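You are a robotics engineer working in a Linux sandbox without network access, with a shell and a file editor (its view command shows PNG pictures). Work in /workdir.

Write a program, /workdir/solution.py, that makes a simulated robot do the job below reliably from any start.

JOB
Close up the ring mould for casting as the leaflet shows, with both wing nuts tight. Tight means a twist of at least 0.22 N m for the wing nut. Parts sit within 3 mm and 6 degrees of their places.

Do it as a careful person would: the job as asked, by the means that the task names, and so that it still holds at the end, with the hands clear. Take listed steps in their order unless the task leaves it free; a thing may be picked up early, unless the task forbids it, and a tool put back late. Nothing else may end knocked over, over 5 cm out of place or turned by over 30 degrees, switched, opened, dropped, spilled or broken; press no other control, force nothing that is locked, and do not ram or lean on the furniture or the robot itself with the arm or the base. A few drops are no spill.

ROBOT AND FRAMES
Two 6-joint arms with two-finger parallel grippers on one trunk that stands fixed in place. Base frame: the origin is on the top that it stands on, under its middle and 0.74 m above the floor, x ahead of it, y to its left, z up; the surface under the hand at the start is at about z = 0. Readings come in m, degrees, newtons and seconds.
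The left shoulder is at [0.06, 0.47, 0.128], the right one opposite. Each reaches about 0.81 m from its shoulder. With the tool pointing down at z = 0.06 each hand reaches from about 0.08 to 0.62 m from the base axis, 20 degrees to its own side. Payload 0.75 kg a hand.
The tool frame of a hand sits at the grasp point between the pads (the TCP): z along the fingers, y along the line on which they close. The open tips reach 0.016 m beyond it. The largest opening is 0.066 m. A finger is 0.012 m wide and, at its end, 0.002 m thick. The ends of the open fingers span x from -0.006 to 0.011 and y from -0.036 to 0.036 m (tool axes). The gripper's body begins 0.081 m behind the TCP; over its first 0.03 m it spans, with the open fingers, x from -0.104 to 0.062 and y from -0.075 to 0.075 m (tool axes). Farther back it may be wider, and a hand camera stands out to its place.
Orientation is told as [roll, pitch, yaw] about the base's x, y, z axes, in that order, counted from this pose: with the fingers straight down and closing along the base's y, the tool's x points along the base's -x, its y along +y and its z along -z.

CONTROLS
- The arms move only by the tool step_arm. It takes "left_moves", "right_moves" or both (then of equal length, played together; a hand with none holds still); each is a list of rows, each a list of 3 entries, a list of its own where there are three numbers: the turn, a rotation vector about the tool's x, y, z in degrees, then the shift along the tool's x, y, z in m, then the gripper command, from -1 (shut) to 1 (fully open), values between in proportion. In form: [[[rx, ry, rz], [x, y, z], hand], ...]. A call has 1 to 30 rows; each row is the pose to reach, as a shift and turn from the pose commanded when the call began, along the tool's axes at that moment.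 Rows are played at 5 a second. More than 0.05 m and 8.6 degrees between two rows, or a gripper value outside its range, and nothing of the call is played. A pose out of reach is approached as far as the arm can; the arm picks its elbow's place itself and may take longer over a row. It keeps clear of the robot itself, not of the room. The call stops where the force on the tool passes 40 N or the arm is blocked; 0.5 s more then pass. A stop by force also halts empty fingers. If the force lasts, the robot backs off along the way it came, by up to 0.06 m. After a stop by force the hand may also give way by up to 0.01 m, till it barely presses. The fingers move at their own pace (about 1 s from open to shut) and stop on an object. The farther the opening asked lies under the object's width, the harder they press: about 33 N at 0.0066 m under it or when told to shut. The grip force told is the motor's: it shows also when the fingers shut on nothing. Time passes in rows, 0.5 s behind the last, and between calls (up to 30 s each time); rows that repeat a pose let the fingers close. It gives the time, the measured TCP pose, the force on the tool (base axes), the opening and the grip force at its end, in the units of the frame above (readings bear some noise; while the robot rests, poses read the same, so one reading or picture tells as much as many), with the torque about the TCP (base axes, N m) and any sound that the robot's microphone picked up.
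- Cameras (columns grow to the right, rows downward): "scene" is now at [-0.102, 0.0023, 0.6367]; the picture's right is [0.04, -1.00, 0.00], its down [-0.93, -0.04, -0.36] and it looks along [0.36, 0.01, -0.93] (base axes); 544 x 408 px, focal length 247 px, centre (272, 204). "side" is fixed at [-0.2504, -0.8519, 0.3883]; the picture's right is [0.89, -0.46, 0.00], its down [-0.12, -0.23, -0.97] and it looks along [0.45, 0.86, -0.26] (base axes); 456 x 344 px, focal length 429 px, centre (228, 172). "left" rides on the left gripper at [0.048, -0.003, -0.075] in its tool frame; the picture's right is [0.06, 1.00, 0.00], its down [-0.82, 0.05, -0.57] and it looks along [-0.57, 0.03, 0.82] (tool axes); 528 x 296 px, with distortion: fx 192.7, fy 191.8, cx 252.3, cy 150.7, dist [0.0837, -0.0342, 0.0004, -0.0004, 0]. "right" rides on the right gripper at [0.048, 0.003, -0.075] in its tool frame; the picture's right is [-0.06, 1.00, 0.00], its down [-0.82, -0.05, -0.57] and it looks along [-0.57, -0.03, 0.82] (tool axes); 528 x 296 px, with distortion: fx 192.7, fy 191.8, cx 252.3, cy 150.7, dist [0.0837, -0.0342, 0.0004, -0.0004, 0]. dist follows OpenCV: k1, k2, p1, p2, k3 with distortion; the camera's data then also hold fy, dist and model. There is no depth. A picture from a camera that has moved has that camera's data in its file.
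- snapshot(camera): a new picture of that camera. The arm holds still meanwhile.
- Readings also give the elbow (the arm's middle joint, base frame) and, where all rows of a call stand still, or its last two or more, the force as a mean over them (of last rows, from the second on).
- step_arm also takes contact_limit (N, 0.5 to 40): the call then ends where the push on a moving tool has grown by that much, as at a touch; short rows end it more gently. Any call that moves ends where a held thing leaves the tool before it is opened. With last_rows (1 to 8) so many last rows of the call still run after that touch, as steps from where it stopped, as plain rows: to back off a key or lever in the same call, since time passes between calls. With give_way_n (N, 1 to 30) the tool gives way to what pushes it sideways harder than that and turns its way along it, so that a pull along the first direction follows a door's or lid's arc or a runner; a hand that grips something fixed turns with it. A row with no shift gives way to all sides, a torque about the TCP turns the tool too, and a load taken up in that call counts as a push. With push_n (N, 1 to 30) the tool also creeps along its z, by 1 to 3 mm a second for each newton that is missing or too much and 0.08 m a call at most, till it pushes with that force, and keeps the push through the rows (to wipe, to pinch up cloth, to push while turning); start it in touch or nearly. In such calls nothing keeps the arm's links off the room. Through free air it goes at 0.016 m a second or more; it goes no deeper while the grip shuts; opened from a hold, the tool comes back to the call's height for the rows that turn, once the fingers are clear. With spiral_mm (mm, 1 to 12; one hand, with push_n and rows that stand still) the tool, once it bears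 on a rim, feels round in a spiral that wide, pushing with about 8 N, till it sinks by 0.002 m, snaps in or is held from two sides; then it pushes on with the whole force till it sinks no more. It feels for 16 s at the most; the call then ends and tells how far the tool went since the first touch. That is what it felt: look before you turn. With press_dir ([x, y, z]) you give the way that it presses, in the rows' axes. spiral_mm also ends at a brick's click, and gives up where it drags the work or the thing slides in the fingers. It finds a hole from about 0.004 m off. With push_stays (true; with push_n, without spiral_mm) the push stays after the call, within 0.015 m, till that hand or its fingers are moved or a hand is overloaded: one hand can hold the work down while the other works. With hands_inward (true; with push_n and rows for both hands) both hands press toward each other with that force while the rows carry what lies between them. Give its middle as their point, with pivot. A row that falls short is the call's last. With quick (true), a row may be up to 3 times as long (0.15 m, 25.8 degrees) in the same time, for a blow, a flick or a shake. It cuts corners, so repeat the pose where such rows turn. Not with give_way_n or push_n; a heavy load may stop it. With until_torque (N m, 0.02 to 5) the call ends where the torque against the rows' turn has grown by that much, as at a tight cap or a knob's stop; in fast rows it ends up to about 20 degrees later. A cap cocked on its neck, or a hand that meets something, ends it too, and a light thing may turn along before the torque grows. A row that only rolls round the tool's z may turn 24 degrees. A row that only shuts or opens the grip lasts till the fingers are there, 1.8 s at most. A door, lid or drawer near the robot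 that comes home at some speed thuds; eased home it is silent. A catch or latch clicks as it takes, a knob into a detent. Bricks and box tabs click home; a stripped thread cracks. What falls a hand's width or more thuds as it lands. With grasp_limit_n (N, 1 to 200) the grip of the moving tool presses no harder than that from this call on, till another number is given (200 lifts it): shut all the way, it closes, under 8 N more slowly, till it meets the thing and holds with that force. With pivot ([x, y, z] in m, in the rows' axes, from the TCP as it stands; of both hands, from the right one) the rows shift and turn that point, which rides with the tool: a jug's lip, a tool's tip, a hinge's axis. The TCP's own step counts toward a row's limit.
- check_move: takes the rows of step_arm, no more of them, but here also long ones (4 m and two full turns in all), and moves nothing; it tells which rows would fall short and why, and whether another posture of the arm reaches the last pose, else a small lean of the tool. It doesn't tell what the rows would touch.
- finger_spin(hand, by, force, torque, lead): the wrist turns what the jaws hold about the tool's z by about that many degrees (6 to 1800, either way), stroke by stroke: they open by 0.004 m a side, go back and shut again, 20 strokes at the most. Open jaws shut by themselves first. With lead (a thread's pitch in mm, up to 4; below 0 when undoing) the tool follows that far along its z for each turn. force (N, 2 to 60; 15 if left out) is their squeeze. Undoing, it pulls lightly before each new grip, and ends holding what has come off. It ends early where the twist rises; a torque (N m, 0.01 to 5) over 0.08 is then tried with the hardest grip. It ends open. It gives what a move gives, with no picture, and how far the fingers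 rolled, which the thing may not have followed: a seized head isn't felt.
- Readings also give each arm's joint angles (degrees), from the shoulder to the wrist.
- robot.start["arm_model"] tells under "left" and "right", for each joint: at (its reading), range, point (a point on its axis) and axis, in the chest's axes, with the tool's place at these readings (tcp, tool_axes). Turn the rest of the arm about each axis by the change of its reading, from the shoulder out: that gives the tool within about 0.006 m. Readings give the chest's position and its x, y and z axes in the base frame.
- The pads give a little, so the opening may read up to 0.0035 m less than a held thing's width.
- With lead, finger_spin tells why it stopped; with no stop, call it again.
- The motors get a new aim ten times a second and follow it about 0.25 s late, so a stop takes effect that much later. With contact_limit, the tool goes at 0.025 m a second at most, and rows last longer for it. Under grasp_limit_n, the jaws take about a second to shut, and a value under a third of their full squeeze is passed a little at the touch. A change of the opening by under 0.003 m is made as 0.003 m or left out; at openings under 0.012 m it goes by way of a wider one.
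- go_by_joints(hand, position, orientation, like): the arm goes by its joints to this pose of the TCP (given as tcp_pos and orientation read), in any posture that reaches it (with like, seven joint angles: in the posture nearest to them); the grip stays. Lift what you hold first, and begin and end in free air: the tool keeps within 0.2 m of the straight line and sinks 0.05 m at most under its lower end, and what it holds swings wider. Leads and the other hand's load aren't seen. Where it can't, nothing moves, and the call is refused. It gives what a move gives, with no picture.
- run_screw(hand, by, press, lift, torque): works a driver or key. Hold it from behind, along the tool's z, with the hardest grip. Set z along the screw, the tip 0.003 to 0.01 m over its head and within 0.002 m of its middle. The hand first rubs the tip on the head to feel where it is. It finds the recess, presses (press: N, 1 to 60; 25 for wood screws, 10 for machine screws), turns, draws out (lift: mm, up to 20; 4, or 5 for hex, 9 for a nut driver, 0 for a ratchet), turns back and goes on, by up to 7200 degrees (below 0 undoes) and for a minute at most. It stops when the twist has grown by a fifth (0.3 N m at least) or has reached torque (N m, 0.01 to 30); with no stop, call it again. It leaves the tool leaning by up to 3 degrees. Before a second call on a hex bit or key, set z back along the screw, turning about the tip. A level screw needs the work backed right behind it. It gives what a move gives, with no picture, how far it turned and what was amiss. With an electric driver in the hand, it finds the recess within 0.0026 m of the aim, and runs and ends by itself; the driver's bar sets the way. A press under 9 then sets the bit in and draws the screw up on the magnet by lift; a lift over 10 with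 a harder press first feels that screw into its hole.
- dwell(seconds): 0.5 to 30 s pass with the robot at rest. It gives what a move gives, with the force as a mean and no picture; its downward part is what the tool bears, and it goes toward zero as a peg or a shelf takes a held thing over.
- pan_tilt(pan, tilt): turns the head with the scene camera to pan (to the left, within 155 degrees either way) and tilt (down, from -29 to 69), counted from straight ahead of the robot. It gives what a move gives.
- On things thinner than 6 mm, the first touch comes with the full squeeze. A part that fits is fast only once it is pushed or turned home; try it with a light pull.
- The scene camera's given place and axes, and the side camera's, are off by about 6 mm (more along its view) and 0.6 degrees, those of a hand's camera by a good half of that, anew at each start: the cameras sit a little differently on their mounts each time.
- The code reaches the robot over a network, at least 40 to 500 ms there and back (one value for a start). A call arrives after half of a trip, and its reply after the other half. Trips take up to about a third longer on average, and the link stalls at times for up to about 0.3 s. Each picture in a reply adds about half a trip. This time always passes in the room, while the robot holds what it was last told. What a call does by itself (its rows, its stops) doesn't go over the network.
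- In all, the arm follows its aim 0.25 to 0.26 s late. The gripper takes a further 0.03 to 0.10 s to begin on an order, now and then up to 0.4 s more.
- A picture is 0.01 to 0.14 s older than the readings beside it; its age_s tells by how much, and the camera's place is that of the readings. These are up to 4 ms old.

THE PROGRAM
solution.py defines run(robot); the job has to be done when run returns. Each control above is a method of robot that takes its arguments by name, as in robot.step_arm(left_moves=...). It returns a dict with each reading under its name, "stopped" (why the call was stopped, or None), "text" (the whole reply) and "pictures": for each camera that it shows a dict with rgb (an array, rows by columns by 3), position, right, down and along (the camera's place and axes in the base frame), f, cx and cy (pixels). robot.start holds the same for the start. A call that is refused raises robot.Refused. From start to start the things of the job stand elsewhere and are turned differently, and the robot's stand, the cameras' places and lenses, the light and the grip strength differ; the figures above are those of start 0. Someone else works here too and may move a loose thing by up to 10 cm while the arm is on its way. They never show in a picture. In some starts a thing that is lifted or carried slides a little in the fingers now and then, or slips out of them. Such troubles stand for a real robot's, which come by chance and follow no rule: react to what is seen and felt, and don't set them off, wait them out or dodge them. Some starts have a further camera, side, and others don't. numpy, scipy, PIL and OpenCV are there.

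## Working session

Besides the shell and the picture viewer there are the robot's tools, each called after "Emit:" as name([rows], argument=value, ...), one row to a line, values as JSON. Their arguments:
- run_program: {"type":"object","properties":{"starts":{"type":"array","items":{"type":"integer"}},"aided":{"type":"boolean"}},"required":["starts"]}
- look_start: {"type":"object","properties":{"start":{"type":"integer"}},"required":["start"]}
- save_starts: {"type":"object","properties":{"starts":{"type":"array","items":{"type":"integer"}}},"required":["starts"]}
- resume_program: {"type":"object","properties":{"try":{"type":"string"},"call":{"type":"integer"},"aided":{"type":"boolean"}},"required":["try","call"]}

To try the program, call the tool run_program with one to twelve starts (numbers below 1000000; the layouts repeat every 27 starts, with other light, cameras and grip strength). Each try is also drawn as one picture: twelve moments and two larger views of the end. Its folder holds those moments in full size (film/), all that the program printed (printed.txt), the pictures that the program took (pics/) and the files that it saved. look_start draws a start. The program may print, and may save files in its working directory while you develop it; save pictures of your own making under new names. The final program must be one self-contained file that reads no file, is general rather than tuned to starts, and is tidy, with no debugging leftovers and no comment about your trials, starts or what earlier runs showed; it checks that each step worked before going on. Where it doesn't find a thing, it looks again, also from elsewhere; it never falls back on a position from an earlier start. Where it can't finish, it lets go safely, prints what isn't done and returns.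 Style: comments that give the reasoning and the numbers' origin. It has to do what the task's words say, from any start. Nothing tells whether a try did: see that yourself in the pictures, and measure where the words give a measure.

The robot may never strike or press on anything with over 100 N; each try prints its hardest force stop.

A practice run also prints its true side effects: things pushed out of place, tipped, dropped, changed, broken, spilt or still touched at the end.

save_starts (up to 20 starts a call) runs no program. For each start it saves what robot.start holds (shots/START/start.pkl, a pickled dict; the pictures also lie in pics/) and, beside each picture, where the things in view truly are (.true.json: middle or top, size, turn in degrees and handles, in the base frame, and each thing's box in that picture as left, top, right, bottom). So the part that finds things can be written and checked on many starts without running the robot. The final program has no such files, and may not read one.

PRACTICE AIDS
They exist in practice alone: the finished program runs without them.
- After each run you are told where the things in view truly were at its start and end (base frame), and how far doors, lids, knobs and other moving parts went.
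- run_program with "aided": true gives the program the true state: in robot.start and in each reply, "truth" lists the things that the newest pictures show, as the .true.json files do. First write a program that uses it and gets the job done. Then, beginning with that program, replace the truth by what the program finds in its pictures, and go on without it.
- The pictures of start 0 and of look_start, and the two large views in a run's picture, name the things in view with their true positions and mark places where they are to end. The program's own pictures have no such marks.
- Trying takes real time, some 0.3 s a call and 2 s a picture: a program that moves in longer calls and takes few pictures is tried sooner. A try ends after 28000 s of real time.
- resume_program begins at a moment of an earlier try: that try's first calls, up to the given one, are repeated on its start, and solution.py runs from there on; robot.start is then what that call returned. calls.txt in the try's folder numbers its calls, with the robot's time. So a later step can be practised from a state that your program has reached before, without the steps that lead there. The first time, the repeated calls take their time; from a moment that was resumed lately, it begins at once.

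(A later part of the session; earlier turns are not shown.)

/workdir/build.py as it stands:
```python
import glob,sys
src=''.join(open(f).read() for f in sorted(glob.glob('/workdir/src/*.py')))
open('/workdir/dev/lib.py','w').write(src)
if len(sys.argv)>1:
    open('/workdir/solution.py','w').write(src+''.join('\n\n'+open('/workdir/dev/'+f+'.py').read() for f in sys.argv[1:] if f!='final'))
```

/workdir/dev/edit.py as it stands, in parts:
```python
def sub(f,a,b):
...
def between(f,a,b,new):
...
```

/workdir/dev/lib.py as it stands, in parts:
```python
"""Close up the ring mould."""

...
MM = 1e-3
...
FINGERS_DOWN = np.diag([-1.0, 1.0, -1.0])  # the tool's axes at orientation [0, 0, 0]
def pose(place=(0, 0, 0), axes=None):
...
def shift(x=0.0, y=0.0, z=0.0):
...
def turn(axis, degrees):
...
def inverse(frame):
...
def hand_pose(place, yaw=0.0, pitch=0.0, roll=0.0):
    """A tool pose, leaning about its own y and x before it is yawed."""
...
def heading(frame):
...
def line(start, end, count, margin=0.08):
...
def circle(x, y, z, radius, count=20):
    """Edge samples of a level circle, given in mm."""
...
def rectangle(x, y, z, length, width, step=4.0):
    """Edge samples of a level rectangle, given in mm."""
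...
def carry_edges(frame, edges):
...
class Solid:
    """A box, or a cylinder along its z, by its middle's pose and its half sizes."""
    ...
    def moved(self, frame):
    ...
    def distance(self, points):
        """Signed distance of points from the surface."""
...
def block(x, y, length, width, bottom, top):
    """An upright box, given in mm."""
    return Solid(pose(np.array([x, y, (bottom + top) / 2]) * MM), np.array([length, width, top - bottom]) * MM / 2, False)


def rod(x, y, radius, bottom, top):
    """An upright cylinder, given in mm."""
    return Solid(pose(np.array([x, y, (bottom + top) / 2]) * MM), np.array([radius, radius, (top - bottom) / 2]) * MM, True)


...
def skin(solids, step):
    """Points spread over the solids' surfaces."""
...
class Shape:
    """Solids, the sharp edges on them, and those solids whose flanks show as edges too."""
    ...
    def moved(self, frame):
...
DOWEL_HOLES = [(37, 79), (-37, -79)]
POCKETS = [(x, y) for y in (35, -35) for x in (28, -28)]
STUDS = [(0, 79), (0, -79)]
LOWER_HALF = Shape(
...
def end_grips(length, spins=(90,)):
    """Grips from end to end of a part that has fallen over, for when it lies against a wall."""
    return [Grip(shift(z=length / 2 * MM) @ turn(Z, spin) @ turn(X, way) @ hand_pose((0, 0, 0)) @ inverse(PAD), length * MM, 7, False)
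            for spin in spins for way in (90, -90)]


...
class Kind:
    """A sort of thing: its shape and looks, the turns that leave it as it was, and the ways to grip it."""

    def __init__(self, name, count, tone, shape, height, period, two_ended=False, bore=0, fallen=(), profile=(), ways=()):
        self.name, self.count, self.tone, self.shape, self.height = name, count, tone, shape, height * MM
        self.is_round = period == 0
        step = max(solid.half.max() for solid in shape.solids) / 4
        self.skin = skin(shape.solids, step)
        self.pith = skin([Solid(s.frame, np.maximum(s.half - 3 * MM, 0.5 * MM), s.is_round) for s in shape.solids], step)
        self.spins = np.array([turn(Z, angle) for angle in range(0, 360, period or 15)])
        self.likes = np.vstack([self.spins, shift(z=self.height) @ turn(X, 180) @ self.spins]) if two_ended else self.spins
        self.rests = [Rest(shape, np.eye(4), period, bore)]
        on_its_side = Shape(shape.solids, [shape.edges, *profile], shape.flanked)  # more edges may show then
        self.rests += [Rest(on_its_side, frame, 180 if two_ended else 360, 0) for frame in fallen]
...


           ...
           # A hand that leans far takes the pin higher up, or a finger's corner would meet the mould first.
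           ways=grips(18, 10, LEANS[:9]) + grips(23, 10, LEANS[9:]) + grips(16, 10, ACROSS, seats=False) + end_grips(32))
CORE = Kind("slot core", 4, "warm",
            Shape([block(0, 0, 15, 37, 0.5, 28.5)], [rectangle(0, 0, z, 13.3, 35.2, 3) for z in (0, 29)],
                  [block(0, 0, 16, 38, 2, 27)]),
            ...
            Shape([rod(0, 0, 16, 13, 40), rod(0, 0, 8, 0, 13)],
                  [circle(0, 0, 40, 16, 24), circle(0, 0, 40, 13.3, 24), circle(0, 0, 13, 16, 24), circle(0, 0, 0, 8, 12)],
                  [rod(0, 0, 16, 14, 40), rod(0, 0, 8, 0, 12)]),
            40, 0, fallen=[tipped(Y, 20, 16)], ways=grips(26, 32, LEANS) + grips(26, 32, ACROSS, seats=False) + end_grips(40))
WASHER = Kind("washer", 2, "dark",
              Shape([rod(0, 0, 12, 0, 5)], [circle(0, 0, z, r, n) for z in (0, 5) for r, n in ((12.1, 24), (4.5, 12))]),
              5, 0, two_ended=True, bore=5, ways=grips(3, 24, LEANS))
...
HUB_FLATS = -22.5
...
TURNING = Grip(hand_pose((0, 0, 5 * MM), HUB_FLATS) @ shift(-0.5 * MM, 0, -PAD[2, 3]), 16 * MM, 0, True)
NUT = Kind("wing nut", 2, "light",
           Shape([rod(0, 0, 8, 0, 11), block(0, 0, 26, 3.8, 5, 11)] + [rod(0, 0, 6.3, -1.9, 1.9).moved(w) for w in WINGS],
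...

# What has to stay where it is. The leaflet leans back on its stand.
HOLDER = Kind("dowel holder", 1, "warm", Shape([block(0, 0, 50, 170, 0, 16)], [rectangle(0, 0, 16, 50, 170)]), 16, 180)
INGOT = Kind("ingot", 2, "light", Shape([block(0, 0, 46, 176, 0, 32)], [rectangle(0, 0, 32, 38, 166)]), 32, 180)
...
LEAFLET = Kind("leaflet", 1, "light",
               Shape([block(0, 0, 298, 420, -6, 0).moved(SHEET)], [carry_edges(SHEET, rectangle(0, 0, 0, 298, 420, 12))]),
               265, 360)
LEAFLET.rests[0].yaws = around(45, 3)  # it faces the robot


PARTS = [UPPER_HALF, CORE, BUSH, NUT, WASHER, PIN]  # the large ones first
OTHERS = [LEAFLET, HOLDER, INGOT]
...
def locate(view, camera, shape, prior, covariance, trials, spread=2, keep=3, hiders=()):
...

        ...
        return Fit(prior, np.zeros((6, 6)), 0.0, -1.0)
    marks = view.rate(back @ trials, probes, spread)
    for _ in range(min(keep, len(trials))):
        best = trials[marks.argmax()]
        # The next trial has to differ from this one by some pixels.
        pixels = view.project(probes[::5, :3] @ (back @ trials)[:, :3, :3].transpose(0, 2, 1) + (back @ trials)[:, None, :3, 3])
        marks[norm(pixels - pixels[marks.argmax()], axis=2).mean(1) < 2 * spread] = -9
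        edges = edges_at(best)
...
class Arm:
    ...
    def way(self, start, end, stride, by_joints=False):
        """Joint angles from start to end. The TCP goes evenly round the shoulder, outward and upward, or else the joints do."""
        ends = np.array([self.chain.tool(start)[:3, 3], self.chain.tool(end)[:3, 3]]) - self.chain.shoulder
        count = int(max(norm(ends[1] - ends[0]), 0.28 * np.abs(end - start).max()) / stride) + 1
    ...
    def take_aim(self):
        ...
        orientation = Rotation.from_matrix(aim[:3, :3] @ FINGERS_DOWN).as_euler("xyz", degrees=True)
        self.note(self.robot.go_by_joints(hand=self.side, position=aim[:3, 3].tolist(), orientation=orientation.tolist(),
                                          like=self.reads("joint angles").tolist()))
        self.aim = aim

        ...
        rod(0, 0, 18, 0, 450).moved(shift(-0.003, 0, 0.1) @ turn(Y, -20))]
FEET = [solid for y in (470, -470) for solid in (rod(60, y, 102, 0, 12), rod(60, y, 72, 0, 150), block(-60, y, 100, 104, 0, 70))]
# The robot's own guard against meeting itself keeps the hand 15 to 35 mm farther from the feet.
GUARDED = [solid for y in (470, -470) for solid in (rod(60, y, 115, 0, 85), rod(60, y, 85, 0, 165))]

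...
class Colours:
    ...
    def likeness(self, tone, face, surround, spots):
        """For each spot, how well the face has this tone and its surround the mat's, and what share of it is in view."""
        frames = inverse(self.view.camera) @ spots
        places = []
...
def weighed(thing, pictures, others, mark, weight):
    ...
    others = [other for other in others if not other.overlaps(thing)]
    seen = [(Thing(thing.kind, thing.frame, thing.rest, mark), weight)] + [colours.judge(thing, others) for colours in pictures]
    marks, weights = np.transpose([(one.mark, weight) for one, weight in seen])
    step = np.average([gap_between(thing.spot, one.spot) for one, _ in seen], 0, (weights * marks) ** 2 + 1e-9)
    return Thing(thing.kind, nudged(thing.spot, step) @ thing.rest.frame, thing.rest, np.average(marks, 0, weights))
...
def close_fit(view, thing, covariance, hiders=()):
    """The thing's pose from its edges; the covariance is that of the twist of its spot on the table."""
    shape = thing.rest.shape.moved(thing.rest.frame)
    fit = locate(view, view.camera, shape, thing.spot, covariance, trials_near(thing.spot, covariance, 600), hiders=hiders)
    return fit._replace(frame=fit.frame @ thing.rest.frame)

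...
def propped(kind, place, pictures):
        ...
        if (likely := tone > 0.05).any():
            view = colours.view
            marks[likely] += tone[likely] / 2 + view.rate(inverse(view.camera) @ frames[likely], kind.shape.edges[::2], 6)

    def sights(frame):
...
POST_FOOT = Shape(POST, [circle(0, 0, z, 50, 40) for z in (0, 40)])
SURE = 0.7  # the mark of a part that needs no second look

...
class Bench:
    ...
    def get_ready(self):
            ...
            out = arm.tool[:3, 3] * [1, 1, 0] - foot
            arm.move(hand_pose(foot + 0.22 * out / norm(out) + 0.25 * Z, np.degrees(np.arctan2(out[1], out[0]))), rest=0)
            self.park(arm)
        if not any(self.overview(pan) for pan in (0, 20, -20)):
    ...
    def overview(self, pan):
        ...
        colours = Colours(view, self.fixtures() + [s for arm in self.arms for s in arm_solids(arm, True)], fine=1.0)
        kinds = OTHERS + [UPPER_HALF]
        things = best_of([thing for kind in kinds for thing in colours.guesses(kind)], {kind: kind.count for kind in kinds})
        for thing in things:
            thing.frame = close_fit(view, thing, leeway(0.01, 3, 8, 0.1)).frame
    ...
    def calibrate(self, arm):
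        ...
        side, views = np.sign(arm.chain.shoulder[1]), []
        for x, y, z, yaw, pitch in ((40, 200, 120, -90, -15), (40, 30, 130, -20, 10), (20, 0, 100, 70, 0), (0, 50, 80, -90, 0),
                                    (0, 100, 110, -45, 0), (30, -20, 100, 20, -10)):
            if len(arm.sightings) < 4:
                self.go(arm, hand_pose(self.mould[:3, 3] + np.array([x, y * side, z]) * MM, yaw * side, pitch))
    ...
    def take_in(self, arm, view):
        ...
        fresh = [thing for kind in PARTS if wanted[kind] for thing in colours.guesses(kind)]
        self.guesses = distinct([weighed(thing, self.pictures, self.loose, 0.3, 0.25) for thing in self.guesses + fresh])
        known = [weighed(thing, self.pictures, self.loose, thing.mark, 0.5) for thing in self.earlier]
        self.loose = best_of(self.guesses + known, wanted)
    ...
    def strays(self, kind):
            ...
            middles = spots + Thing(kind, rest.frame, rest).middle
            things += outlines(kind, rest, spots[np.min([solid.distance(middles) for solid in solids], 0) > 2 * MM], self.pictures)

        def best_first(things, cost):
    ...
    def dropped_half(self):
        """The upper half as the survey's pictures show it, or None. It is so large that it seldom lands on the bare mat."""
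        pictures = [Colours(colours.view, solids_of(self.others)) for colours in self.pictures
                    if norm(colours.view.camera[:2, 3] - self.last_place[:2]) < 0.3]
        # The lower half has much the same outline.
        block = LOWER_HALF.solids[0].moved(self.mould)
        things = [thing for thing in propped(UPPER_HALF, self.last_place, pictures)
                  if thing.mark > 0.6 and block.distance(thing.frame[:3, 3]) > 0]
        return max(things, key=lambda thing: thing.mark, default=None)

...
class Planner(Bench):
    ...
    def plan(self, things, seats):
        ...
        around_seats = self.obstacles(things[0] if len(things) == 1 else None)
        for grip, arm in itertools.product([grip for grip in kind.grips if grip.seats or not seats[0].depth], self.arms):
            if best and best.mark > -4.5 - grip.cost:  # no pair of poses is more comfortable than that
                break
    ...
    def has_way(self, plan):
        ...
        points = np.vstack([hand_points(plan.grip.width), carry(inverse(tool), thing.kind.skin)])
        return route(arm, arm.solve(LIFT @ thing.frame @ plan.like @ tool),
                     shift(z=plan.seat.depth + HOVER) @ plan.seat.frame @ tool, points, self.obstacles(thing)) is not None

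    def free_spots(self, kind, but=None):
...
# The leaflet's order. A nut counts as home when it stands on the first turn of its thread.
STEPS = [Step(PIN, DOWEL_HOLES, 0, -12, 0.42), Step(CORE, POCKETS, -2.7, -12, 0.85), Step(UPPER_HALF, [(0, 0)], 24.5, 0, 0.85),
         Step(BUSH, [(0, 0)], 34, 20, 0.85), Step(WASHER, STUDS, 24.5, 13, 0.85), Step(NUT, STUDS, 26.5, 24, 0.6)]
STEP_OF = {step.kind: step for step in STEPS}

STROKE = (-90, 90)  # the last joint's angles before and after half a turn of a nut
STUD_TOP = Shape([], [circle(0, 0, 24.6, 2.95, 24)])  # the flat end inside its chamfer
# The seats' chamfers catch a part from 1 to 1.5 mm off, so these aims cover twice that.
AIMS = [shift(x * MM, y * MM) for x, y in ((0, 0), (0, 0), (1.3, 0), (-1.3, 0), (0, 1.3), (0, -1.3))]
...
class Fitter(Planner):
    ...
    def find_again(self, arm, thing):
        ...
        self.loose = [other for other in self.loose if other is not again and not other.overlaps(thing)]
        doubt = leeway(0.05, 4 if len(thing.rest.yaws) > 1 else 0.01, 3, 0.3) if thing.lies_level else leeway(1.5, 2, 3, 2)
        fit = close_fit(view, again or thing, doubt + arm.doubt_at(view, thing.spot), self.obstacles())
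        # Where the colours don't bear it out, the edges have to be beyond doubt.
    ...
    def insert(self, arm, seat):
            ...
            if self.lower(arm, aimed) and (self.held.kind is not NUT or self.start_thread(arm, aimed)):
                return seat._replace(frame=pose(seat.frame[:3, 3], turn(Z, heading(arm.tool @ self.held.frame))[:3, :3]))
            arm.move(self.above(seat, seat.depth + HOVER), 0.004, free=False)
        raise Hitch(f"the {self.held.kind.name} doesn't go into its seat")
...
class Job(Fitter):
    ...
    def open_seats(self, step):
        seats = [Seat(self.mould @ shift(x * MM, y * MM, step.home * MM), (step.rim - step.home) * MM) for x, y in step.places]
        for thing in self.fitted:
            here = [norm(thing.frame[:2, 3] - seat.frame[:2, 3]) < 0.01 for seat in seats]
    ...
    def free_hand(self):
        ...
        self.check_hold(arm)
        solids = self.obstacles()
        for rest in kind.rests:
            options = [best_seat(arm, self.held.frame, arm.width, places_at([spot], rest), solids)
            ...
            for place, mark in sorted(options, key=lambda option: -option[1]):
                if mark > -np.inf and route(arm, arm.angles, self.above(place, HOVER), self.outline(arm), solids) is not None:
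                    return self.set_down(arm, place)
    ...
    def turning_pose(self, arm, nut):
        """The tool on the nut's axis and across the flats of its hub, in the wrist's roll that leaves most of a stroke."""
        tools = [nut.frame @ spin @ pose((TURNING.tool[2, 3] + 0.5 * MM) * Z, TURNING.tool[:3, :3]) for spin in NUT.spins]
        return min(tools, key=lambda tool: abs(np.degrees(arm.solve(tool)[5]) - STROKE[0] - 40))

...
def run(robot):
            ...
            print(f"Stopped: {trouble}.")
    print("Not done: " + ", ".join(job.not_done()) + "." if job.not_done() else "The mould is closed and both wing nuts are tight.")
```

View /workdir/runs/037_start61/film.png

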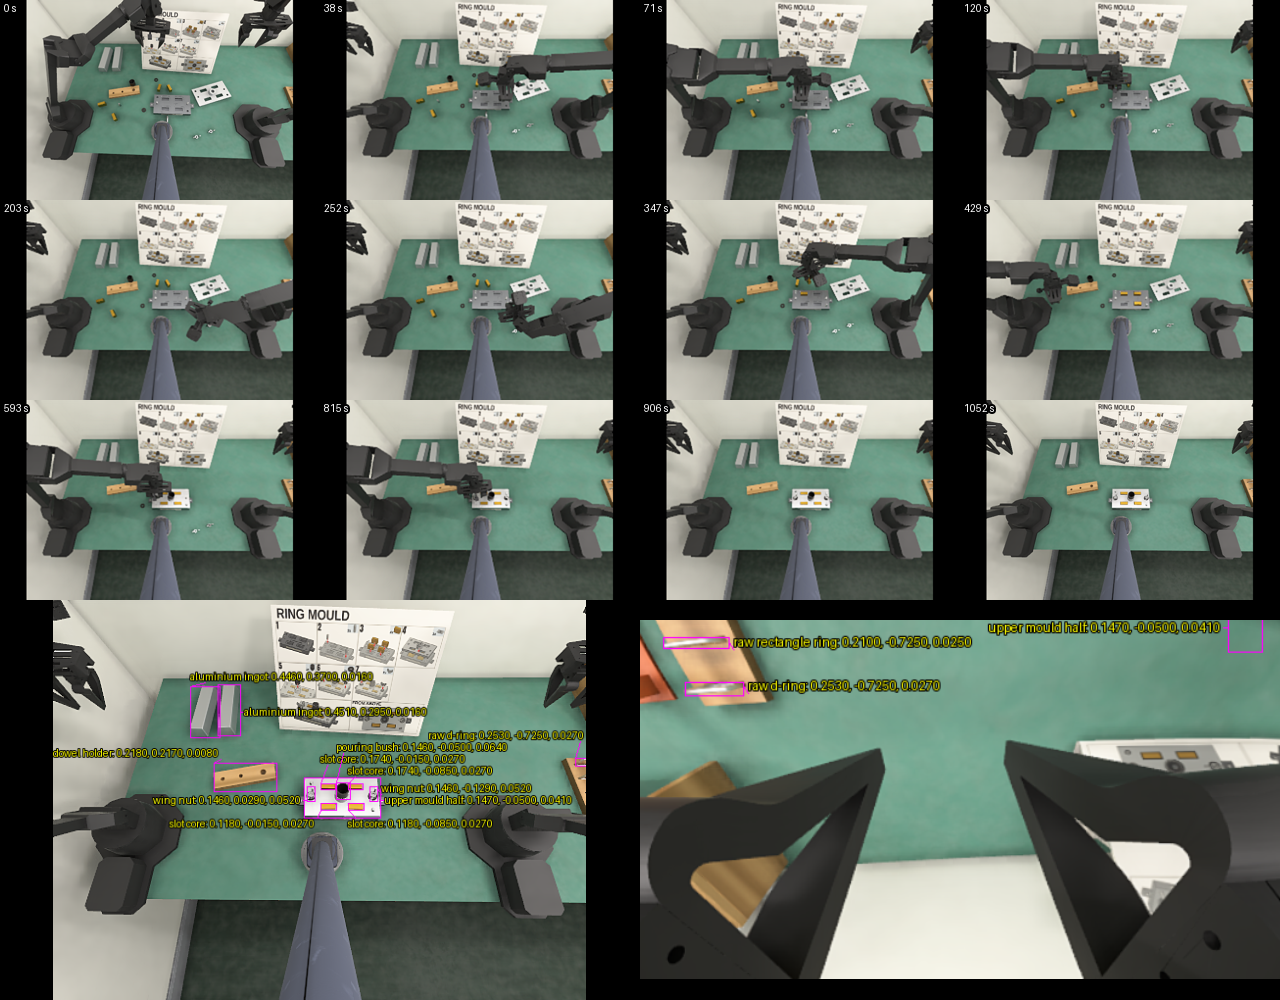

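```bash
cd /workdir; rm -rf src_bak_028; cp -r src src_bak_037; cd dev; python3 - <<'E'
from edit import *
sub('00_head.py','"""Close up the ring mould."""','''"""Closes up the ring mould as its leaflet shows, and draws both wing nuts tight.

The order is: two dowel pins, four slot cores, the upper half, the pouring bush, two washers, two wing nuts.

- The arms' readings are off by millimetres and degrees, which is more than the seats forgive. So each
  arm learns its own errors from its pictures of the bolted lower half, and adds one before each fit.
- The parts are found by their colours on the mat, and placed by their edges in a close picture.
- For each part, the arm and the grip are chosen that have room both where it lies and at its seat.
  If there are none, the part is first put down where there is room, or a neighbour is moved.
- A grip is checked by the fingers' opening, a fit by the depth reached and by a picture, a started
  thread by a light pull, a tight nut by its twist and its height.
- After a hitch (a part has been moved, has slipped or doesn't go in) it is looked for and taken anew.
"""''')
sub('10_geometry.py','''    return Solid(pose(np.array([x, y, (bottom + top) / 2]) * MM), np.array([length, width, top - bottom]) * MM / 2, False)
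''','''    middle, size = np.array([[x, y, (bottom + top) / 2], [length, width, top - bottom]]) * MM
    return Solid(pose(middle), size / 2, False)
''')
sub('10_geometry.py','''    return Solid(pose(np.array([x, y, (bottom + top) / 2]) * MM), np.array([radius, radius, (top - bottom) / 2]) * MM, True)
''','''    middle, half = np.array([[x, y, (bottom + top) / 2], [radius, radius, (top - bottom) / 2]]) * MM
    return Solid(pose(middle), half, True)
''')
sub('20_parts.py','''    return [Grip(shift(z=length / 2 * MM) @ turn(Z, spin) @ turn(X, way) @ hand_pose((0, 0, 0)) @ inverse(PAD), length * MM, 7, False)
            for spin in spins for way in (90, -90)]
''','''    middle, tool = shift(z=length / 2 * MM), pose(axes=FINGERS_DOWN) @ inverse(PAD)
    return [Grip(middle @ turn(Z, spin) @ turn(X, way) @ tool, length * MM, 7, False)
            for spin in spins for way in (90, -90)]
''')
sub('20_parts.py','''    """A sort of thing: its shape and looks, the turns that leave it as it was, and the ways to grip it."""

    def __init__(self, name, count, tone, shape, height, period, two_ended=False, bore=0, fallen=(), profile=(), ways=()):
        self.name, self.count, self.tone, self.shape, self.height = name, count, tone, shape, height * MM
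        self.is_round = period == 0
''','''    """A sort of thing: its shape and looks, the turns that leave it as it was, and the ways to grip it.

    `period` is the turn about z after which it looks the same (0 if it is round). `fallen` are its
    poses on its side, and `profile` the further edges that show then.
    """

    def __init__(self, name, count, tone, shape, height, period,
                 two_ended=False, bore=0, fallen=(), profile=(), ways=()):
        self.name, self.count, self.tone, self.shape, self.height = name, count, tone, shape, height * MM
''')
sub('20_parts.py','''        self.pith = skin([Solid(s.frame, np.maximum(s.half - 3 * MM, 0.5 * MM), s.is_round) for s in shape.solids], step)
''','''        shrunk = [Solid(s.frame, np.maximum(s.half - 3 * MM, 0.5 * MM), s.is_round) for s in shape.solids]
        self.pith = skin(shrunk, step)  # points well inside, where no other thing can be
''')
sub('20_parts.py','''        self.likes = np.vstack([self.spins, shift(z=self.height) @ turn(X, 180) @ self.spins]) if two_ended else self.spins
''','''        upended = shift(z=self.height) @ turn(X, 180) @ self.spins
        self.likes = np.vstack([self.spins, upended]) if two_ended else self.spins
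''')
sub('20_parts.py','''shape.flanked)  # more edges may show then''','''shape.flanked)''')
sub('20_parts.py','''           ways=grips(18, 10, LEANS[:9]) + grips(23, 10, LEANS[9:]) + grips(16, 10, ACROSS, seats=False) + end_grips(32))
''','''           ways=grips(18, 10, LEANS[:9]) + grips(23, 10, LEANS[9:])
           + grips(16, 10, ACROSS, seats=False) + end_grips(32))
''')
sub('20_parts.py','''                  [circle(0, 0, 40, 16, 24), circle(0, 0, 40, 13.3, 24), circle(0, 0, 13, 16, 24), circle(0, 0, 0, 8, 12)],
''','''                  [circle(0, 0, z, r, n) for z, r, n in ((40, 16, 24), (40, 13.3, 24), (13, 16, 24), (0, 8, 12))],
''')
sub('20_parts.py','''            40, 0, fallen=[tipped(Y, 20, 16)], ways=grips(26, 32, LEANS) + grips(26, 32, ACROSS, seats=False) + end_grips(40))
''','''            40, 0, fallen=[tipped(Y, 20, 16)],
            ways=grips(26, 32, LEANS) + grips(26, 32, ACROSS, seats=False) + end_grips(40))
''')
between('20_parts.py','NUT = Kind("wing nut"','\n# What has to stay','''WING_SLOPES = np.array([[(9, 1.9, 1.5), (18.8, 1.9, 10.5)], [(6.3, 1.9, 10), (9, 1.9, 17.5)]]) * MM
NUT = Kind("wing nut", 2, "light",
           Shape([rod(0, 0, 8, 0, 11), block(0, 0, 26, 3.8, 5, 11)]
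                 + [rod(0, 0, 6.3, -1.9, 1.9).moved(wing) for wing in WINGS],
                 [circle(0, 0, 11, 7.5), circle(0, 0, 11, 3.9, 12)]
                 + [carry_edges(wing, circle(0, 0, z, 6.3, 24)[3:10]) for wing in WINGS for z in (-1.9, 1.9)]),
           21, 180, bore=3.5, fallen=[tipped(X, 10.5, 8) @ turn(Z, roll) for roll in (-ON_A_WING, ON_A_WING)],
           profile=[line(*ends * [x, y, 1], 6) for x in (1, -1) for y in (1, -1) for ends in WING_SLOPES]
           + [circle(0, 0, 0, 7.5)],
           ways=[TURNING] + grips(5, 16, LEANS[1:], HUB_FLATS, 1, seats=False)
           + grips(5, 16, LEANS, -HUB_FLATS, 1, seats=False) + grips(14, 41, LEANS, 90, 3, seats=False)
           + [grip for roll in (-ON_A_WING, ON_A_WING)
              for grip in grips(14.7, 39, (-55, 55, *ACROSS), 90 + roll, 3, seats=False, deeper=3.5)])
''')
sub('20_parts.py','''               Shape([block(0, 0, 298, 420, -6, 0).moved(SHEET)], [carry_edges(SHEET, rectangle(0, 0, 0, 298, 420, 12))]),
               265, 360)
''','''               Shape([block(0, 0, 298, 420, -6, 0)], [rectangle(0, 0, 0, 298, 420, 12)]).moved(SHEET), 265, 360)
''')
sub('20_parts.py','''# it faces the robot


PARTS''','''# it faces the robot

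PARTS''')
sub('30_view.py','''    marks = view.rate(back @ trials, probes, spread)
''','''    seen = back @ trials
    marks = view.rate(seen, probes, spread)
    pixels = view.project(probes[::5, :3] @ seen[:, :3, :3].transpose(0, 2, 1) + seen[:, None, :3, 3])
''')
sub('30_view.py','''        pixels = view.project(probes[::5, :3] @ (back @ trials)[:, :3, :3].transpose(0, 2, 1) + (back @ trials)[:, None, :3, 3])
''','')
sub('50_arm.py','''        """Joint angles from start to end. The TCP goes evenly round the shoulder, outward and upward, or else the joints do."""
''','''        """Joint angles from start to end. The TCP goes evenly round the shoulder, out and up; or the joints do."""
''')
sub('50_arm.py','''        self.note(self.robot.go_by_joints(hand=self.side, position=aim[:3, 3].tolist(), orientation=orientation.tolist(),
                                          like=self.reads("joint angles").tolist()))
''','''        self.note(self.robot.go_by_joints(hand=self.side, position=aim[:3, 3].tolist(),
                                          orientation=orientation.tolist(), like=self.reads("joint angles").tolist()))
''')
sub('55_room.py','''FEET = [solid for y in (470, -470) for solid in (rod(60, y, 102, 0, 12), rod(60, y, 72, 0, 150), block(-60, y, 100, 104, 0, 70))]
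''','''FEET = [solid for y in (470, -470)
        for solid in (rod(60, y, 102, 0, 12), rod(60, y, 72, 0, 150), block(-60, y, 100, 104, 0, 70))]
''')
sub('60_finding.py','''        """For each spot, how well the face has this tone and its surround the mat's, and what share of it is in view."""
''','''        """For each spot, how well the face has this tone and its surround the mat's, and the face's share in view."""
''')
sub('60_finding.py','''    seen = [(Thing(thing.kind, thing.frame, thing.rest, mark), weight)] + [colours.judge(thing, others) for colours in pictures]
''','''    seen = [(Thing(thing.kind, thing.frame, thing.rest, mark), weight)]
    seen += [colours.judge(thing, others) for colours in pictures]
''')
sub('60_finding.py','''    shape = thing.rest.shape.moved(thing.rest.frame)
    fit = locate(view, view.camera, shape, thing.spot, covariance, trials_near(thing.spot, covariance, 600), hiders=hiders)
''','''    shape, trials = thing.rest.shape.moved(thing.rest.frame), trials_near(thing.spot, covariance, 600)
    fit = locate(view, view.camera, shape, thing.spot, covariance, trials, hiders=hiders)
''')
sub('60_finding.py','''            view = colours.view
            marks[likely] += tone[likely] / 2 + view.rate(inverse(view.camera) @ frames[likely], kind.shape.edges[::2], 6)
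''','''            seen = inverse(colours.view.camera) @ frames[likely]
            marks[likely] += tone[likely] / 2 + colours.view.rate(seen, kind.shape.edges[::2], 6)
''')
sub('70_bench.py','''            arm.move(hand_pose(foot + 0.22 * out / norm(out) + 0.25 * Z, np.degrees(np.arctan2(out[1], out[0]))), rest=0)
''','''            yaw = np.degrees(np.arctan2(out[1], out[0]))
            arm.move(hand_pose(foot + 0.22 * out / norm(out) + 0.25 * Z, yaw), rest=0)
''')
sub('70_bench.py','''        kinds = OTHERS + [UPPER_HALF]
        things = best_of([thing for kind in kinds for thing in colours.guesses(kind)], {kind: kind.count for kind in kinds})
''','''        wanted = {kind: kind.count for kind in OTHERS + [UPPER_HALF]}
        things = best_of([thing for kind in wanted for thing in colours.guesses(kind)], wanted)
''')
sub('70_bench.py','''        for x, y, z, yaw, pitch in ((40, 200, 120, -90, -15), (40, 30, 130, -20, 10), (20, 0, 100, 70, 0), (0, 50, 80, -90, 0),
                                    (0, 100, 110, -45, 0), (30, -20, 100, 20, -10)):
''','''        for x, y, z, yaw, pitch in POSTURES:
''')
sub('70_bench.py','''SURE = 0.7''','''# For calibrating the left arm, and mirrored the right: the TCP from the mould (mm), yaw and pitch. Two are spare.
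POSTURES = [(40, 200, 120, -90, -15), (40, 30, 130, -20, 10), (20, 0, 100, 70, 0), (0, 50, 80, -90, 0),
            (0, 100, 110, -45, 0), (30, -20, 100, 20, -10)]
SURE = 0.7''')
sub('70_bench.py','''        self.guesses = distinct([weighed(thing, self.pictures, self.loose, 0.3, 0.25) for thing in self.guesses + fresh])
''','''        self.guesses = distinct(weighed(thing, self.pictures, self.loose, 0.3, 0.25) for thing in self.guesses + fresh)
''')
sub('70_bench.py','''            things += outlines(kind, rest, spots[np.min([solid.distance(middles) for solid in solids], 0) > 2 * MM], self.pictures)
''','''            is_free = np.min([solid.distance(middles) for solid in solids], 0) > 2 * MM
            things += outlines(kind, rest, spots[is_free], self.pictures)
''')
sub('70_bench.py','''        """The upper half as the survey's pictures show it, or None. It is so large that it seldom lands on the bare mat."""
''','''        """The upper half as the survey's pictures show it, or None. Large as it is, it may have landed on something."""
''')
sub('70_bench.py','''        block = LOWER_HALF.solids[0].moved(self.mould)
        things = [thing for thing in propped(UPPER_HALF, self.last_place, pictures)
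                  if thing.mark > 0.6 and block.distance(thing.frame[:3, 3]) > 0]
''','''        lower_half = LOWER_HALF.solids[0].moved(self.mould)
        things = [thing for thing in propped(UPPER_HALF, self.last_place, pictures)
                  if thing.mark > 0.6 and lower_half.distance(thing.frame[:3, 3]) > 0]
''')
sub('75_planning.py','''        for grip, arm in itertools.product([grip for grip in kind.grips if grip.seats or not seats[0].depth], self.arms):
''','''        ways = [grip for grip in kind.grips if grip.seats or not seats[0].depth]
        for grip, arm in itertools.product(ways, self.arms):
''')
sub('75_planning.py','''        return route(arm, arm.solve(LIFT @ thing.frame @ plan.like @ tool),
                     shift(z=plan.seat.depth + HOVER) @ plan.seat.frame @ tool, points, self.obstacles(thing)) is not None
''','''        start, goal = LIFT @ thing.frame @ plan.like @ tool, shift(z=plan.seat.depth + HOVER) @ plan.seat.frame @ tool
        return route(arm, arm.solve(start), goal, points, self.obstacles(thing)) is not None
''')
sub('80_job.py','''STEPS = [Step(PIN, DOWEL_HOLES, 0, -12, 0.42), Step(CORE, POCKETS, -2.7, -12, 0.85), Step(UPPER_HALF, [(0, 0)], 24.5, 0, 0.85),
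         Step(BUSH, [(0, 0)], 34, 20, 0.85), Step(WASHER, STUDS, 24.5, 13, 0.85), Step(NUT, STUDS, 26.5, 24, 0.6)]
''','''STEPS = [Step(PIN, DOWEL_HOLES, 0, -12, 0.42),
         Step(CORE, POCKETS, -2.7, -12, 0.85),
         Step(UPPER_HALF, [(0, 0)], 24.5, 0, 0.85),
         Step(BUSH, [(0, 0)], 34, 20, 0.85),
         Step(WASHER, STUDS, 24.5, 13, 0.85),
         Step(NUT, STUDS, 26.5, 24, 0.6)]
''')
sub('80_job.py','''        doubt = leeway(0.05, 4 if len(thing.rest.yaws) > 1 else 0.01, 3, 0.3) if thing.lies_level else leeway(1.5, 2, 3, 2)
''','''        spin = 4 if len(thing.rest.yaws) > 1 else 0.01
        doubt = leeway(0.05, spin, 3, 0.3) if thing.lies_level else leeway(1.5, 2, 3, 2)
''')
sub('80_job.py','''                return seat._replace(frame=pose(seat.frame[:3, 3], turn(Z, heading(arm.tool @ self.held.frame))[:3, :3]))
''','''                return seat._replace(frame=pose(seat.frame[:3, 3]) @ turn(Z, heading(arm.tool @ self.held.frame)))
''')
sub('85_nuts.py','''        seats = [Seat(self.mould @ shift(x * MM, y * MM, step.home * MM), (step.rim - step.home) * MM) for x, y in step.places]
''','''        depth = (step.rim - step.home) * MM
        seats = [Seat(self.mould @ shift(x * MM, y * MM, step.home * MM), depth) for x, y in step.places]
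''')
sub('85_nuts.py','''        solids = self.obstacles()
        for rest in kind.rests:''','''        points, solids = self.outline(arm), self.obstacles()
        for rest in kind.rests:''')
sub('85_nuts.py','''route(arm, arm.angles, self.above(place, HOVER), self.outline(arm), solids)''','''route(arm, arm.angles, self.above(place, HOVER), points, solids)''')
sub('85_nuts.py','''        """The tool on the nut's axis and across the flats of its hub, in the wrist's roll that leaves most of a stroke."""
        tools = [nut.frame @ spin @ pose((TURNING.tool[2, 3] + 0.5 * MM) * Z, TURNING.tool[:3, :3]) for spin in NUT.spins]
''','''        """The tool on the nut's axis and across its hub's flats, in the wrist's roll that leaves most of a stroke."""
        tools = nut.frame @ NUT.spins @ pose((TURNING.tool[2, 3] + 0.5 * MM) * Z, TURNING.tool[:3, :3])
''')
sub('90_run.py','''    print("Not done: " + ", ".join(job.not_done()) + "." if job.not_done() else "The mould is closed and both wing nuts are tight.")
''','''    left = job.not_done()
    print(f"Not done: {', '.join(left)}." if left else "The mould is closed and both wing nuts are tight.")
''')
E
cd ..; grep -n "is_round" src/*.py | grep -v "solid.is_round\|s.is_round\|self.is_round" ; grep -n "kind.is_round" src/*.py; awk 'length>120{print FILENAME":"FNR": "$0}' src/*.py; cp dev/lib.py /tmp/oldlib.py; python3 build.py
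python3 - <<'E'
import sys;sys.path[:0]=['/tmp','/workdir/dev']
import oldlib as o, lib as n, numpy as np
for a,b in zip(o.PARTS+o.OTHERS,n.PARTS+n.OTHERS):
    assert np.allclose(a.skin,b.skin) and np.allclose(a.pith,b.pith) and np.allclose(a.likes,b.likes) and np.allclose(a.shape.edges,b.shape.edges),a.name
    assert len(a.grips)==len(b.grips) and all(np.allclose(g.tool,h.tool) and g[1:]==h[1:] for g,h in zip(a.grips,b.grips))
    for r,s in zip(a.rests,b.rests): assert np.allclose(r.face,s.face) and np.allclose(r.shape.edges,s.shape.edges)
print('same')
E
```

```text
src/10_geometry.py:123:    def __init__(self, frame, half, is_round):
same
```

```bash
cd /workdir; python3 - <<'E'
import ast,re,collections
s=open('dev/lib.py').read();t=ast.parse(s)
names=set()
for n in ast.walk(t):
    if isinstance(n,(ast.FunctionDef,ast.ClassDef)): names.add(n.name)
    if isinstance(n,ast.Name) and isinstance(n.ctx,ast.Store): names.add(n.id)
    if isinstance(n,ast.Attribute) and isinstance(n.ctx,ast.Store): names.add(n.attr)
    if isinstance(n,ast.arg): names.add(n.arg)
    if isinstance(n,ast.alias): names.add(n.asname or n.name)
loads=collections.Counter()
for n in ast.walk(t):
    if isinstance(n,ast.Name) and isinstance(n.ctx,ast.Load): loads[n.id]+=1
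    if isinstance(n,ast.Attribute) and isinstance(n.ctx,ast.Load): loads[n.attr]+=1
print([n for n in names if not loads[n]])
E
python3 build.py rec hooks m1; python3 -c "print([(s,s%27) for s in (1004,1026,1027,1028,1032,1037)])"
```

```text
['run', '__add__', '_', 'wrapped', 'PAD_X', 'TIP']
[(1004, 5), (1026, 0), (1027, 1), (1028, 2), (1032, 6), (1037, 11)]
```

Emit:
run_program(starts=[1004,1026,1027,1028,1032,1037], aided=true)

```text
start 1004: the program ran to its end; ended at 1554 s after 806 calls; force stops 0; side effects: none; picture: runs/038_start1004/film.png
truly, at the start (base frame, m): dowel pin middle [0.046, 0.223, 0.016], turned 64.0 degrees; slot core middle [0.3, 0.321, 0.015], turned -61.0 degrees; slot core middle [0.114, 0.162, 0.015], turned 177.0 degrees; slot core middle [-0.048, 0.11, 0.015], turned 115.0 degrees; slot core middle [0.212, 0.174, 0.015], turned -97.0 degrees; upper mould half middle [0.252, -0.327, 0.017], turned 119.0 degrees; pouring bush middle [0.211, 0.443, 0.02], turned 4.0 degrees; thick washer middle [0.087, -0.267, 0.003], turned 66.0 degrees; thick washer middle [0.073, 0.084, 0.003], turned -129.0 degrees; wing nut middle [-0.043, -0.1, 0.011], turned 173.0 degrees; wing nut middle [0.195, -0.113, 0.011], turned 11.0 degrees; mould leaflet middle [0.381, 0.021, 0.133], turned -91.0 degrees; aluminium ingot middle [0.451, 0.395, 0.016], turned 3.0 degrees; dowel holder middle [0.206, 0.32, 0.008], turned -90.0 degrees; aluminium ingot middle [0.446, 0.47, 0.016], turned -2.0 degrees
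truly, at the end (base frame, m): dowel pin middle [0.183, 0.129, 0.028], turned 79.0 degrees; dowel pin middle [0.109, -0.029, 0.028], turned -58.0 degrees; slot core middle [0.118, 0.015, 0.027], turned 90.0 degrees; slot core middle [0.118, 0.085, 0.027], turned -90.0 degrees; slot core middle [0.174, 0.015, 0.027], turned -90.0 degrees; slot core middle [0.174, 0.085, 0.027], turned 90.0 degrees; upper mould half middle [0.146, 0.05, 0.041], turned 90.0 degrees; pouring bush middle [0.146, 0.05, 0.064], turned 38.0 degrees; thick washer middle [0.147, -0.029, 0.038], turned -179.0 degrees; thick washer middle [0.146, 0.13, 0.038], turned -115.0 degrees; wing nut middle [0.146, 0.129, 0.052], turned -177.0 degrees; wing nut middle [0.146, -0.029, 0.051], turned -24.0 degrees; raw d-ring middle [0.253, -0.625, 0.027], turned -90.0 degrees; raw rectangle ring middle [0.21, -0.625, 0.025], turned -90.0 degrees; raw slider middle [0.167, -0.625, 0.026], turned -90.0 degrees; dowel holder middle [0.206, 0.32, 0.008], turned -90.0 degrees
The mould is closed and both wing nuts are tight.

start 1026: the program ran to its end; ended at 1211 s after 623 calls; force stops 0; side effects: none; picture: runs/038_start1026/film.png
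truly, at the start (base frame, m): dowel pin middle [0.086, 0.254, 0.016], turned -64.0 degrees; dowel pin middle [-0.013, 0.266, 0.016], turned 22.0 degrees; slot core middle [0.145, 0.204, 0.015], turned -128.0 degrees; slot core middle [0.304, 0.269, 0.015], turned 22.0 degrees; slot core middle [-0.036, 0.091, 0.015], turned -155.0 degrees; slot core middle [0.259, 0.079, 0.015], turned -152.0 degrees; upper mould half middle [0.268, -0.31, 0.017], turned -97.0 degrees; pouring bush middle [0.015, 0.159, 0.02], turned 144.0 degrees; thick washer middle [0.272, 0.017, 0.003], turned -21.0 degrees; thick washer middle [0.234, 0.14, 0.003], turned -63.0 degrees; wing nut middle [0.01, -0.197, 0.011], turned -24.0 degrees; wing nut middle [0.044, -0.07, 0.011], turned 178.0 degrees; mould leaflet middle [0.461, 0.044, 0.133], turned -87.0 degrees; aluminium ingot middle [0.451, 0.395, 0.016], turned 3.0 degrees; aluminium ingot middle [0.446, 0.47, 0.016], turned -2.0 degrees; dowel holder middle [0.206, 0.32, 0.008], turned -90.0 degrees
truly, at the end (base frame, m): dowel pin middle [0.183, 0.129, 0.028], turned 72.0 degrees; dowel pin middle [0.109, -0.029, 0.028], turned 7.0 degrees; slot core middle [0.174, 0.015, 0.027], turned -90.0 degrees; slot core middle [0.118, 0.085, 0.027], turned 90.0 degrees; slot core middle [0.118, 0.015, 0.027], turned 90.0 degrees; slot core middle [0.174, 0.085, 0.027], turned -90.0 degrees; upper mould half middle [0.146, 0.051, 0.041], turned -90.0 degrees; pouring bush middle [0.146, 0.051, 0.064], turned -22.0 degrees; thick washer middle [0.146, 0.13, 0.038], turned 173.0 degrees; thick washer middle [0.146, -0.028, 0.038], turned 115.0 degrees; wing nut middle [0.146, -0.029, 0.052], turned 153.0 degrees; wing nut middle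 [0.146, 0.129, 0.051], turned 0.0 degrees; raw d-ring middle [0.253, -0.625, 0.027], turned -90.0 degrees; raw rectangle ring middle [0.21, -0.625, 0.025], turned -90.0 degrees; dowel holder middle [0.206, 0.32, 0.008], turned -90.0 degrees; raw slider middle [0.167, -0.625, 0.026], turned -90.0 degrees
The mould is closed and both wing nuts are tight.

start 1027: the program ran to its end; ended at 973 s after 593 calls; force stops 0; side effects: none; picture: runs/038_start1027/film.png
truly, at the start (base frame, m): dowel pin middle [0.11, 0.278, 0.016], turned 148.0 degrees; dowel pin middle [-0.005, 0.099, 0.016], turned -144.0 degrees; slot core middle [0.336, 0.17, 0.015], turned -22.0 degrees; slot core middle [0.152, 0.241, 0.015], turned 127.0 degrees; slot core middle [0.065, 0.24, 0.015], turned -68.0 degrees; slot core middle [0.089, 0.178, 0.015], turned 112.0 degrees; upper mould half middle [0.261, -0.293, 0.017], turned 41.0 degrees; pouring bush middle [0.333, 0.277, 0.02], turned 166.0 degrees; thick washer middle [0.046, -0.122, 0.003], turned -30.0 degrees; thick washer middle [0.039, 0.074, 0.003], turned -135.0 degrees; wing nut middle [0.1, 0.001, 0.011], turned 96.0 degrees; wing nut middle [0.211, -0.149, 0.011], turned -166.0 degrees; mould leaflet middle [0.492, 0.058, 0.133], turned -92.0 degrees; dowel holder middle [0.256, 0.27, 0.008], turned -90.0 degrees; aluminium ingot middle [0.501, 0.345, 0.016], turned 3.0 degrees; aluminium ingot middle [0.496, 0.42, 0.016], turned -2.0 degrees
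truly, at the end (base frame, m): dowel pin middle [0.233, 0.079, 0.028], turned 12.0 degrees; dowel pin middle [0.159, -0.079, 0.028], turned -128.0 degrees; slot core middle [0.224, -0.035, 0.027], turned 90.0 degrees; slot core middle [0.168, 0.035, 0.027], turned 90.0 degrees; slot core middle [0.168, -0.035, 0.027], turned -90.0 degrees; slot core middle [0.224, 0.035, 0.027], turned 90.0 degrees; upper mould half middle [0.196, -0.001, 0.041], turned 90.0 degrees; pouring bush middle [0.196, -0.001, 0.064], turned 137.0 degrees; thick washer middle [0.196, -0.079, 0.038], turned -165.0 degrees; thick washer middle [0.196, 0.079, 0.038], turned -165.0 degrees; wing nut middle [0.196, 0.079, 0.051], turned -176.0 degrees; wing nut middle [0.196, -0.079, 0.052], turned -34.0 degrees; raw rectangle ring middle [0.26, -0.675, 0.025], turned -90.0 degrees; raw d-ring middle [0.303, -0.675, 0.027], turned -90.0 degrees; raw slider middle [0.217, -0.675, 0.026], turned -90.0 degrees; dowel holder middle [0.256, 0.27, 0.008], turned -90.0 degrees
The mould is closed and both wing nuts are tight.

start 1028: the program ran to its end; ended at 993 s after 589 calls; force stops 0; side effects: none; picture: runs/038_start1028/film.png
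truly, at the start (base frame, m): dowel pin middle [0.112, 0.204, 0.016], turned -133.0 degrees; dowel pin middle [0.158, 0.263, 0.016], turned -56.0 degrees; slot core middle [0.217, 0.179, 0.015], turned -98.0 degrees; slot core middle [0.296, 0.125, 0.015], turned 173.0 degrees; slot core middle [0.012, 0.139, 0.015], turned -147.0 degrees; slot core middle [0.284, 0.476, 0.015], turned 114.0 degrees; upper mould half middle [0.229, -0.277, 0.017], turned -72.0 degrees; pouring bush middle [0.282, 0.399, 0.02], turned -144.0 degrees; thick washer middle [-0.038, 0.262, 0.003], turned 29.0 degrees; thick washer middle [0.107, -0.143, 0.003], turned 105.0 degrees; wing nut middle [0.209, -0.096, 0.011], turned -54.0 degrees; wing nut middle [0.058, -0.317, 0.011], turned 34.0 degrees; mould leaflet middle [0.46, 0.122, 0.133], turned -86.0 degrees; dowel holder middle [0.206, 0.32, 0.008], turned -90.0 degrees; aluminium ingot middle [0.451, 0.395, 0.016], turned 3.0 degrees; aluminium ingot middle [0.446, 0.47, 0.016], turned -2.0 degrees
truly, at the end (base frame, m): dowel pin middle [0.183, 0.129, 0.028], turned -59.0 degrees; dowel pin middle [0.109, -0.029, 0.028], turned -41.0 degrees; slot core middle [0.118, 0.085, 0.027], turned 90.0 degrees; slot core middle [0.174, 0.015, 0.027], turned -90.0 degrees; slot core middle [0.174, 0.085, 0.027], turned 90.0 degrees; slot core middle [0.118, 0.015, 0.027], turned 90.0 degrees; upper mould half middle [0.146, 0.05, 0.041], turned -90.0 degrees; pouring bush middle [0.146, 0.05, 0.064], turned -129.0 degrees; thick washer middle [0.146, 0.13, 0.038], turned 44.0 degrees; thick washer middle [0.147, -0.029, 0.038], turned -60.0 degrees; wing nut middle [0.146, -0.029, 0.052], turned 155.0 degrees; wing nut middle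 [0.146, 0.129, 0.052], turned 8.0 degrees; raw d-ring middle [0.253, -0.625, 0.027], turned -90.0 degrees; raw rectangle ring middle [0.21, -0.625, 0.025], turned -90.0 degrees; raw slider middle [0.167, -0.625, 0.026], turned -90.0 degrees; dowel holder middle [0.206, 0.32, 0.008], turned -90.0 degrees
The mould is closed and both wing nuts are tight.

start 1032: the program ran to its end; ended at 979 s after 593 calls; force stops 0; side effects: none; picture: runs/038_start1032/film.png
truly, at the start (base frame, m): dowel pin middle [0.382, 0.249, 0.016], turned -114.0 degrees; dowel pin middle [0.148, 0.102, 0.016], turned 159.0 degrees; slot core middle [0.155, 0.319, 0.015], turned -47.0 degrees; slot core middle [0.313, 0.101, 0.015], turned 75.0 degrees; slot core middle [0.143, 0.207, 0.015], turned -170.0 degrees; slot core middle [0.325, -0.111, 0.015], turned -89.0 degrees; upper mould half middle [0.272, -0.247, 0.017], turned -96.0 degrees; pouring bush middle [0.312, 0.0, 0.02], turned -131.0 degrees; thick washer middle [0.097, 0.136, 0.003], turned 66.0 degrees; thick washer middle [0.089, -0.099, 0.003], turned -26.0 degrees; wing nut middle [0.146, -0.249, 0.011], turned -134.0 degrees; wing nut middle [0.025, -0.076, 0.011], turned -20.0 degrees; mould leaflet middle [0.496, -0.052, 0.133], turned -89.0 degrees; dowel holder middle [0.256, 0.27, 0.008], turned -90.0 degrees; aluminium ingot middle [0.501, 0.345, 0.016], turned 3.0 degrees; aluminium ingot middle [0.496, 0.42, 0.016], turned -2.0 degrees
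truly, at the end (base frame, m): dowel pin middle [0.233, 0.079, 0.028], turned -116.0 degrees; dowel pin middle [0.159, -0.079, 0.028], turned 11.0 degrees; slot core middle [0.224, -0.035, 0.027], turned 90.0 degrees; slot core middle [0.168, 0.035, 0.027], turned 90.0 degrees; slot core middle [0.224, 0.035, 0.027], turned -90.0 degrees; slot core middle [0.168, -0.035, 0.027], turned -90.0 degrees; upper mould half middle [0.196, 0.0, 0.041], turned 90.0 degrees; pouring bush middle [0.196, 0.0, 0.064], turned 21.0 degrees; thick washer middle [0.195, 0.079, 0.038], turned 106.0 degrees; thick washer middle [0.196, -0.079, 0.038], turned -26.0 degrees; wing nut middle [0.196, -0.079, 0.052], turned 150.0 degrees; wing nut middle [0.196, 0.079, 0.052], turned -172.0 degrees; raw rectangle ring middle [0.26, -0.675, 0.025], turned -90.0 degrees; raw d-ring middle [0.303, -0.675, 0.027], turned -90.0 degrees; raw slider middle [0.217, -0.675, 0.026], turned -90.0 degrees; dowel holder middle [0.256, 0.27, 0.008], turned -90.0 degrees
The mould is closed and both wing nuts are tight.

start 1037: the program ran to its end; ended at 1399 s after 944 calls; force stops 0; side effects: none; picture: runs/038_start1037/film.png
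truly, at the start (base frame, m): dowel pin middle [0.315, 0.132, 0.016], turned 122.0 degrees; dowel pin middle [0.059, 0.207, 0.016], turned -98.0 degrees; slot core middle [0.125, 0.305, 0.015], turned 26.0 degrees; slot core middle [0.321, 0.03, 0.015], turned 32.0 degrees; slot core middle [-0.01, 0.249, 0.015], turned -149.0 degrees; slot core middle [0.079, -0.078, 0.015], turned 146.0 degrees; upper mould half middle [0.283, -0.296, 0.017], turned 164.0 degrees; pouring bush middle [0.331, -0.044, 0.02], turned -30.0 degrees; thick washer middle [0.078, 0.037, 0.003], turned 122.0 degrees; thick washer middle [0.299, -0.101, 0.003], turned 79.0 degrees; wing nut middle [0.066, -0.185, 0.011], turned 0.0 degrees; wing nut middle [0.098, -0.251, 0.011], turned 165.0 degrees; mould leaflet middle [0.495, 0.094, 0.133], turned -83.0 degrees; dowel holder middle [0.256, 0.32, 0.008], turned -90.0 degrees; aluminium ingot middle [0.501, 0.395, 0.016], turned 3.0 degrees
truly, at the end (base frame, m): dowel pin middle [0.159, -0.029, 0.028], turned 106.0 degrees; dowel pin middle [0.233, 0.129, 0.028], turned -67.0 degrees; slot core middle [0.168, 0.015, 0.027], turned 90.0 degrees; slot core middle [0.168, 0.085, 0.027], turned -90.0 degrees; slot core middle [0.224, 0.085, 0.027], turned -90.0 degrees; slot core middle [0.224, 0.015, 0.027], turned -90.0 degrees; upper mould half middle [0.196, 0.05, 0.041], turned 90.0 degrees; pouring bush middle [0.196, 0.05, 0.064], turned 180.0 degrees; thick washer middle [0.325, 0.048, 0.003], turned -34.0 degrees; thick washer middle [0.197, -0.029, 0.039], turned -71.0 degrees; wing nut middle [0.066, -0.185, 0.011], turned 0.0 degrees; wing nut middle [0.098, -0.251, 0.011], turned 165.0 degrees; raw rectangle ring middle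 [0.26, -0.625, 0.025], turned -90.0 degrees; raw d-ring middle [0.303, -0.625, 0.027], turned -90.0 degrees; raw slider middle [0.217, -0.625, 0.026], turned -90.0 degrees; dowel holder middle [0.256, 0.32, 0.008], turned -90.0 degrees
Stopped: the washer doesn't go into its seat.
Not done: 2 x wing nut not fitted, 1 x washer not fitted, 2 x wing nut not tight.
```

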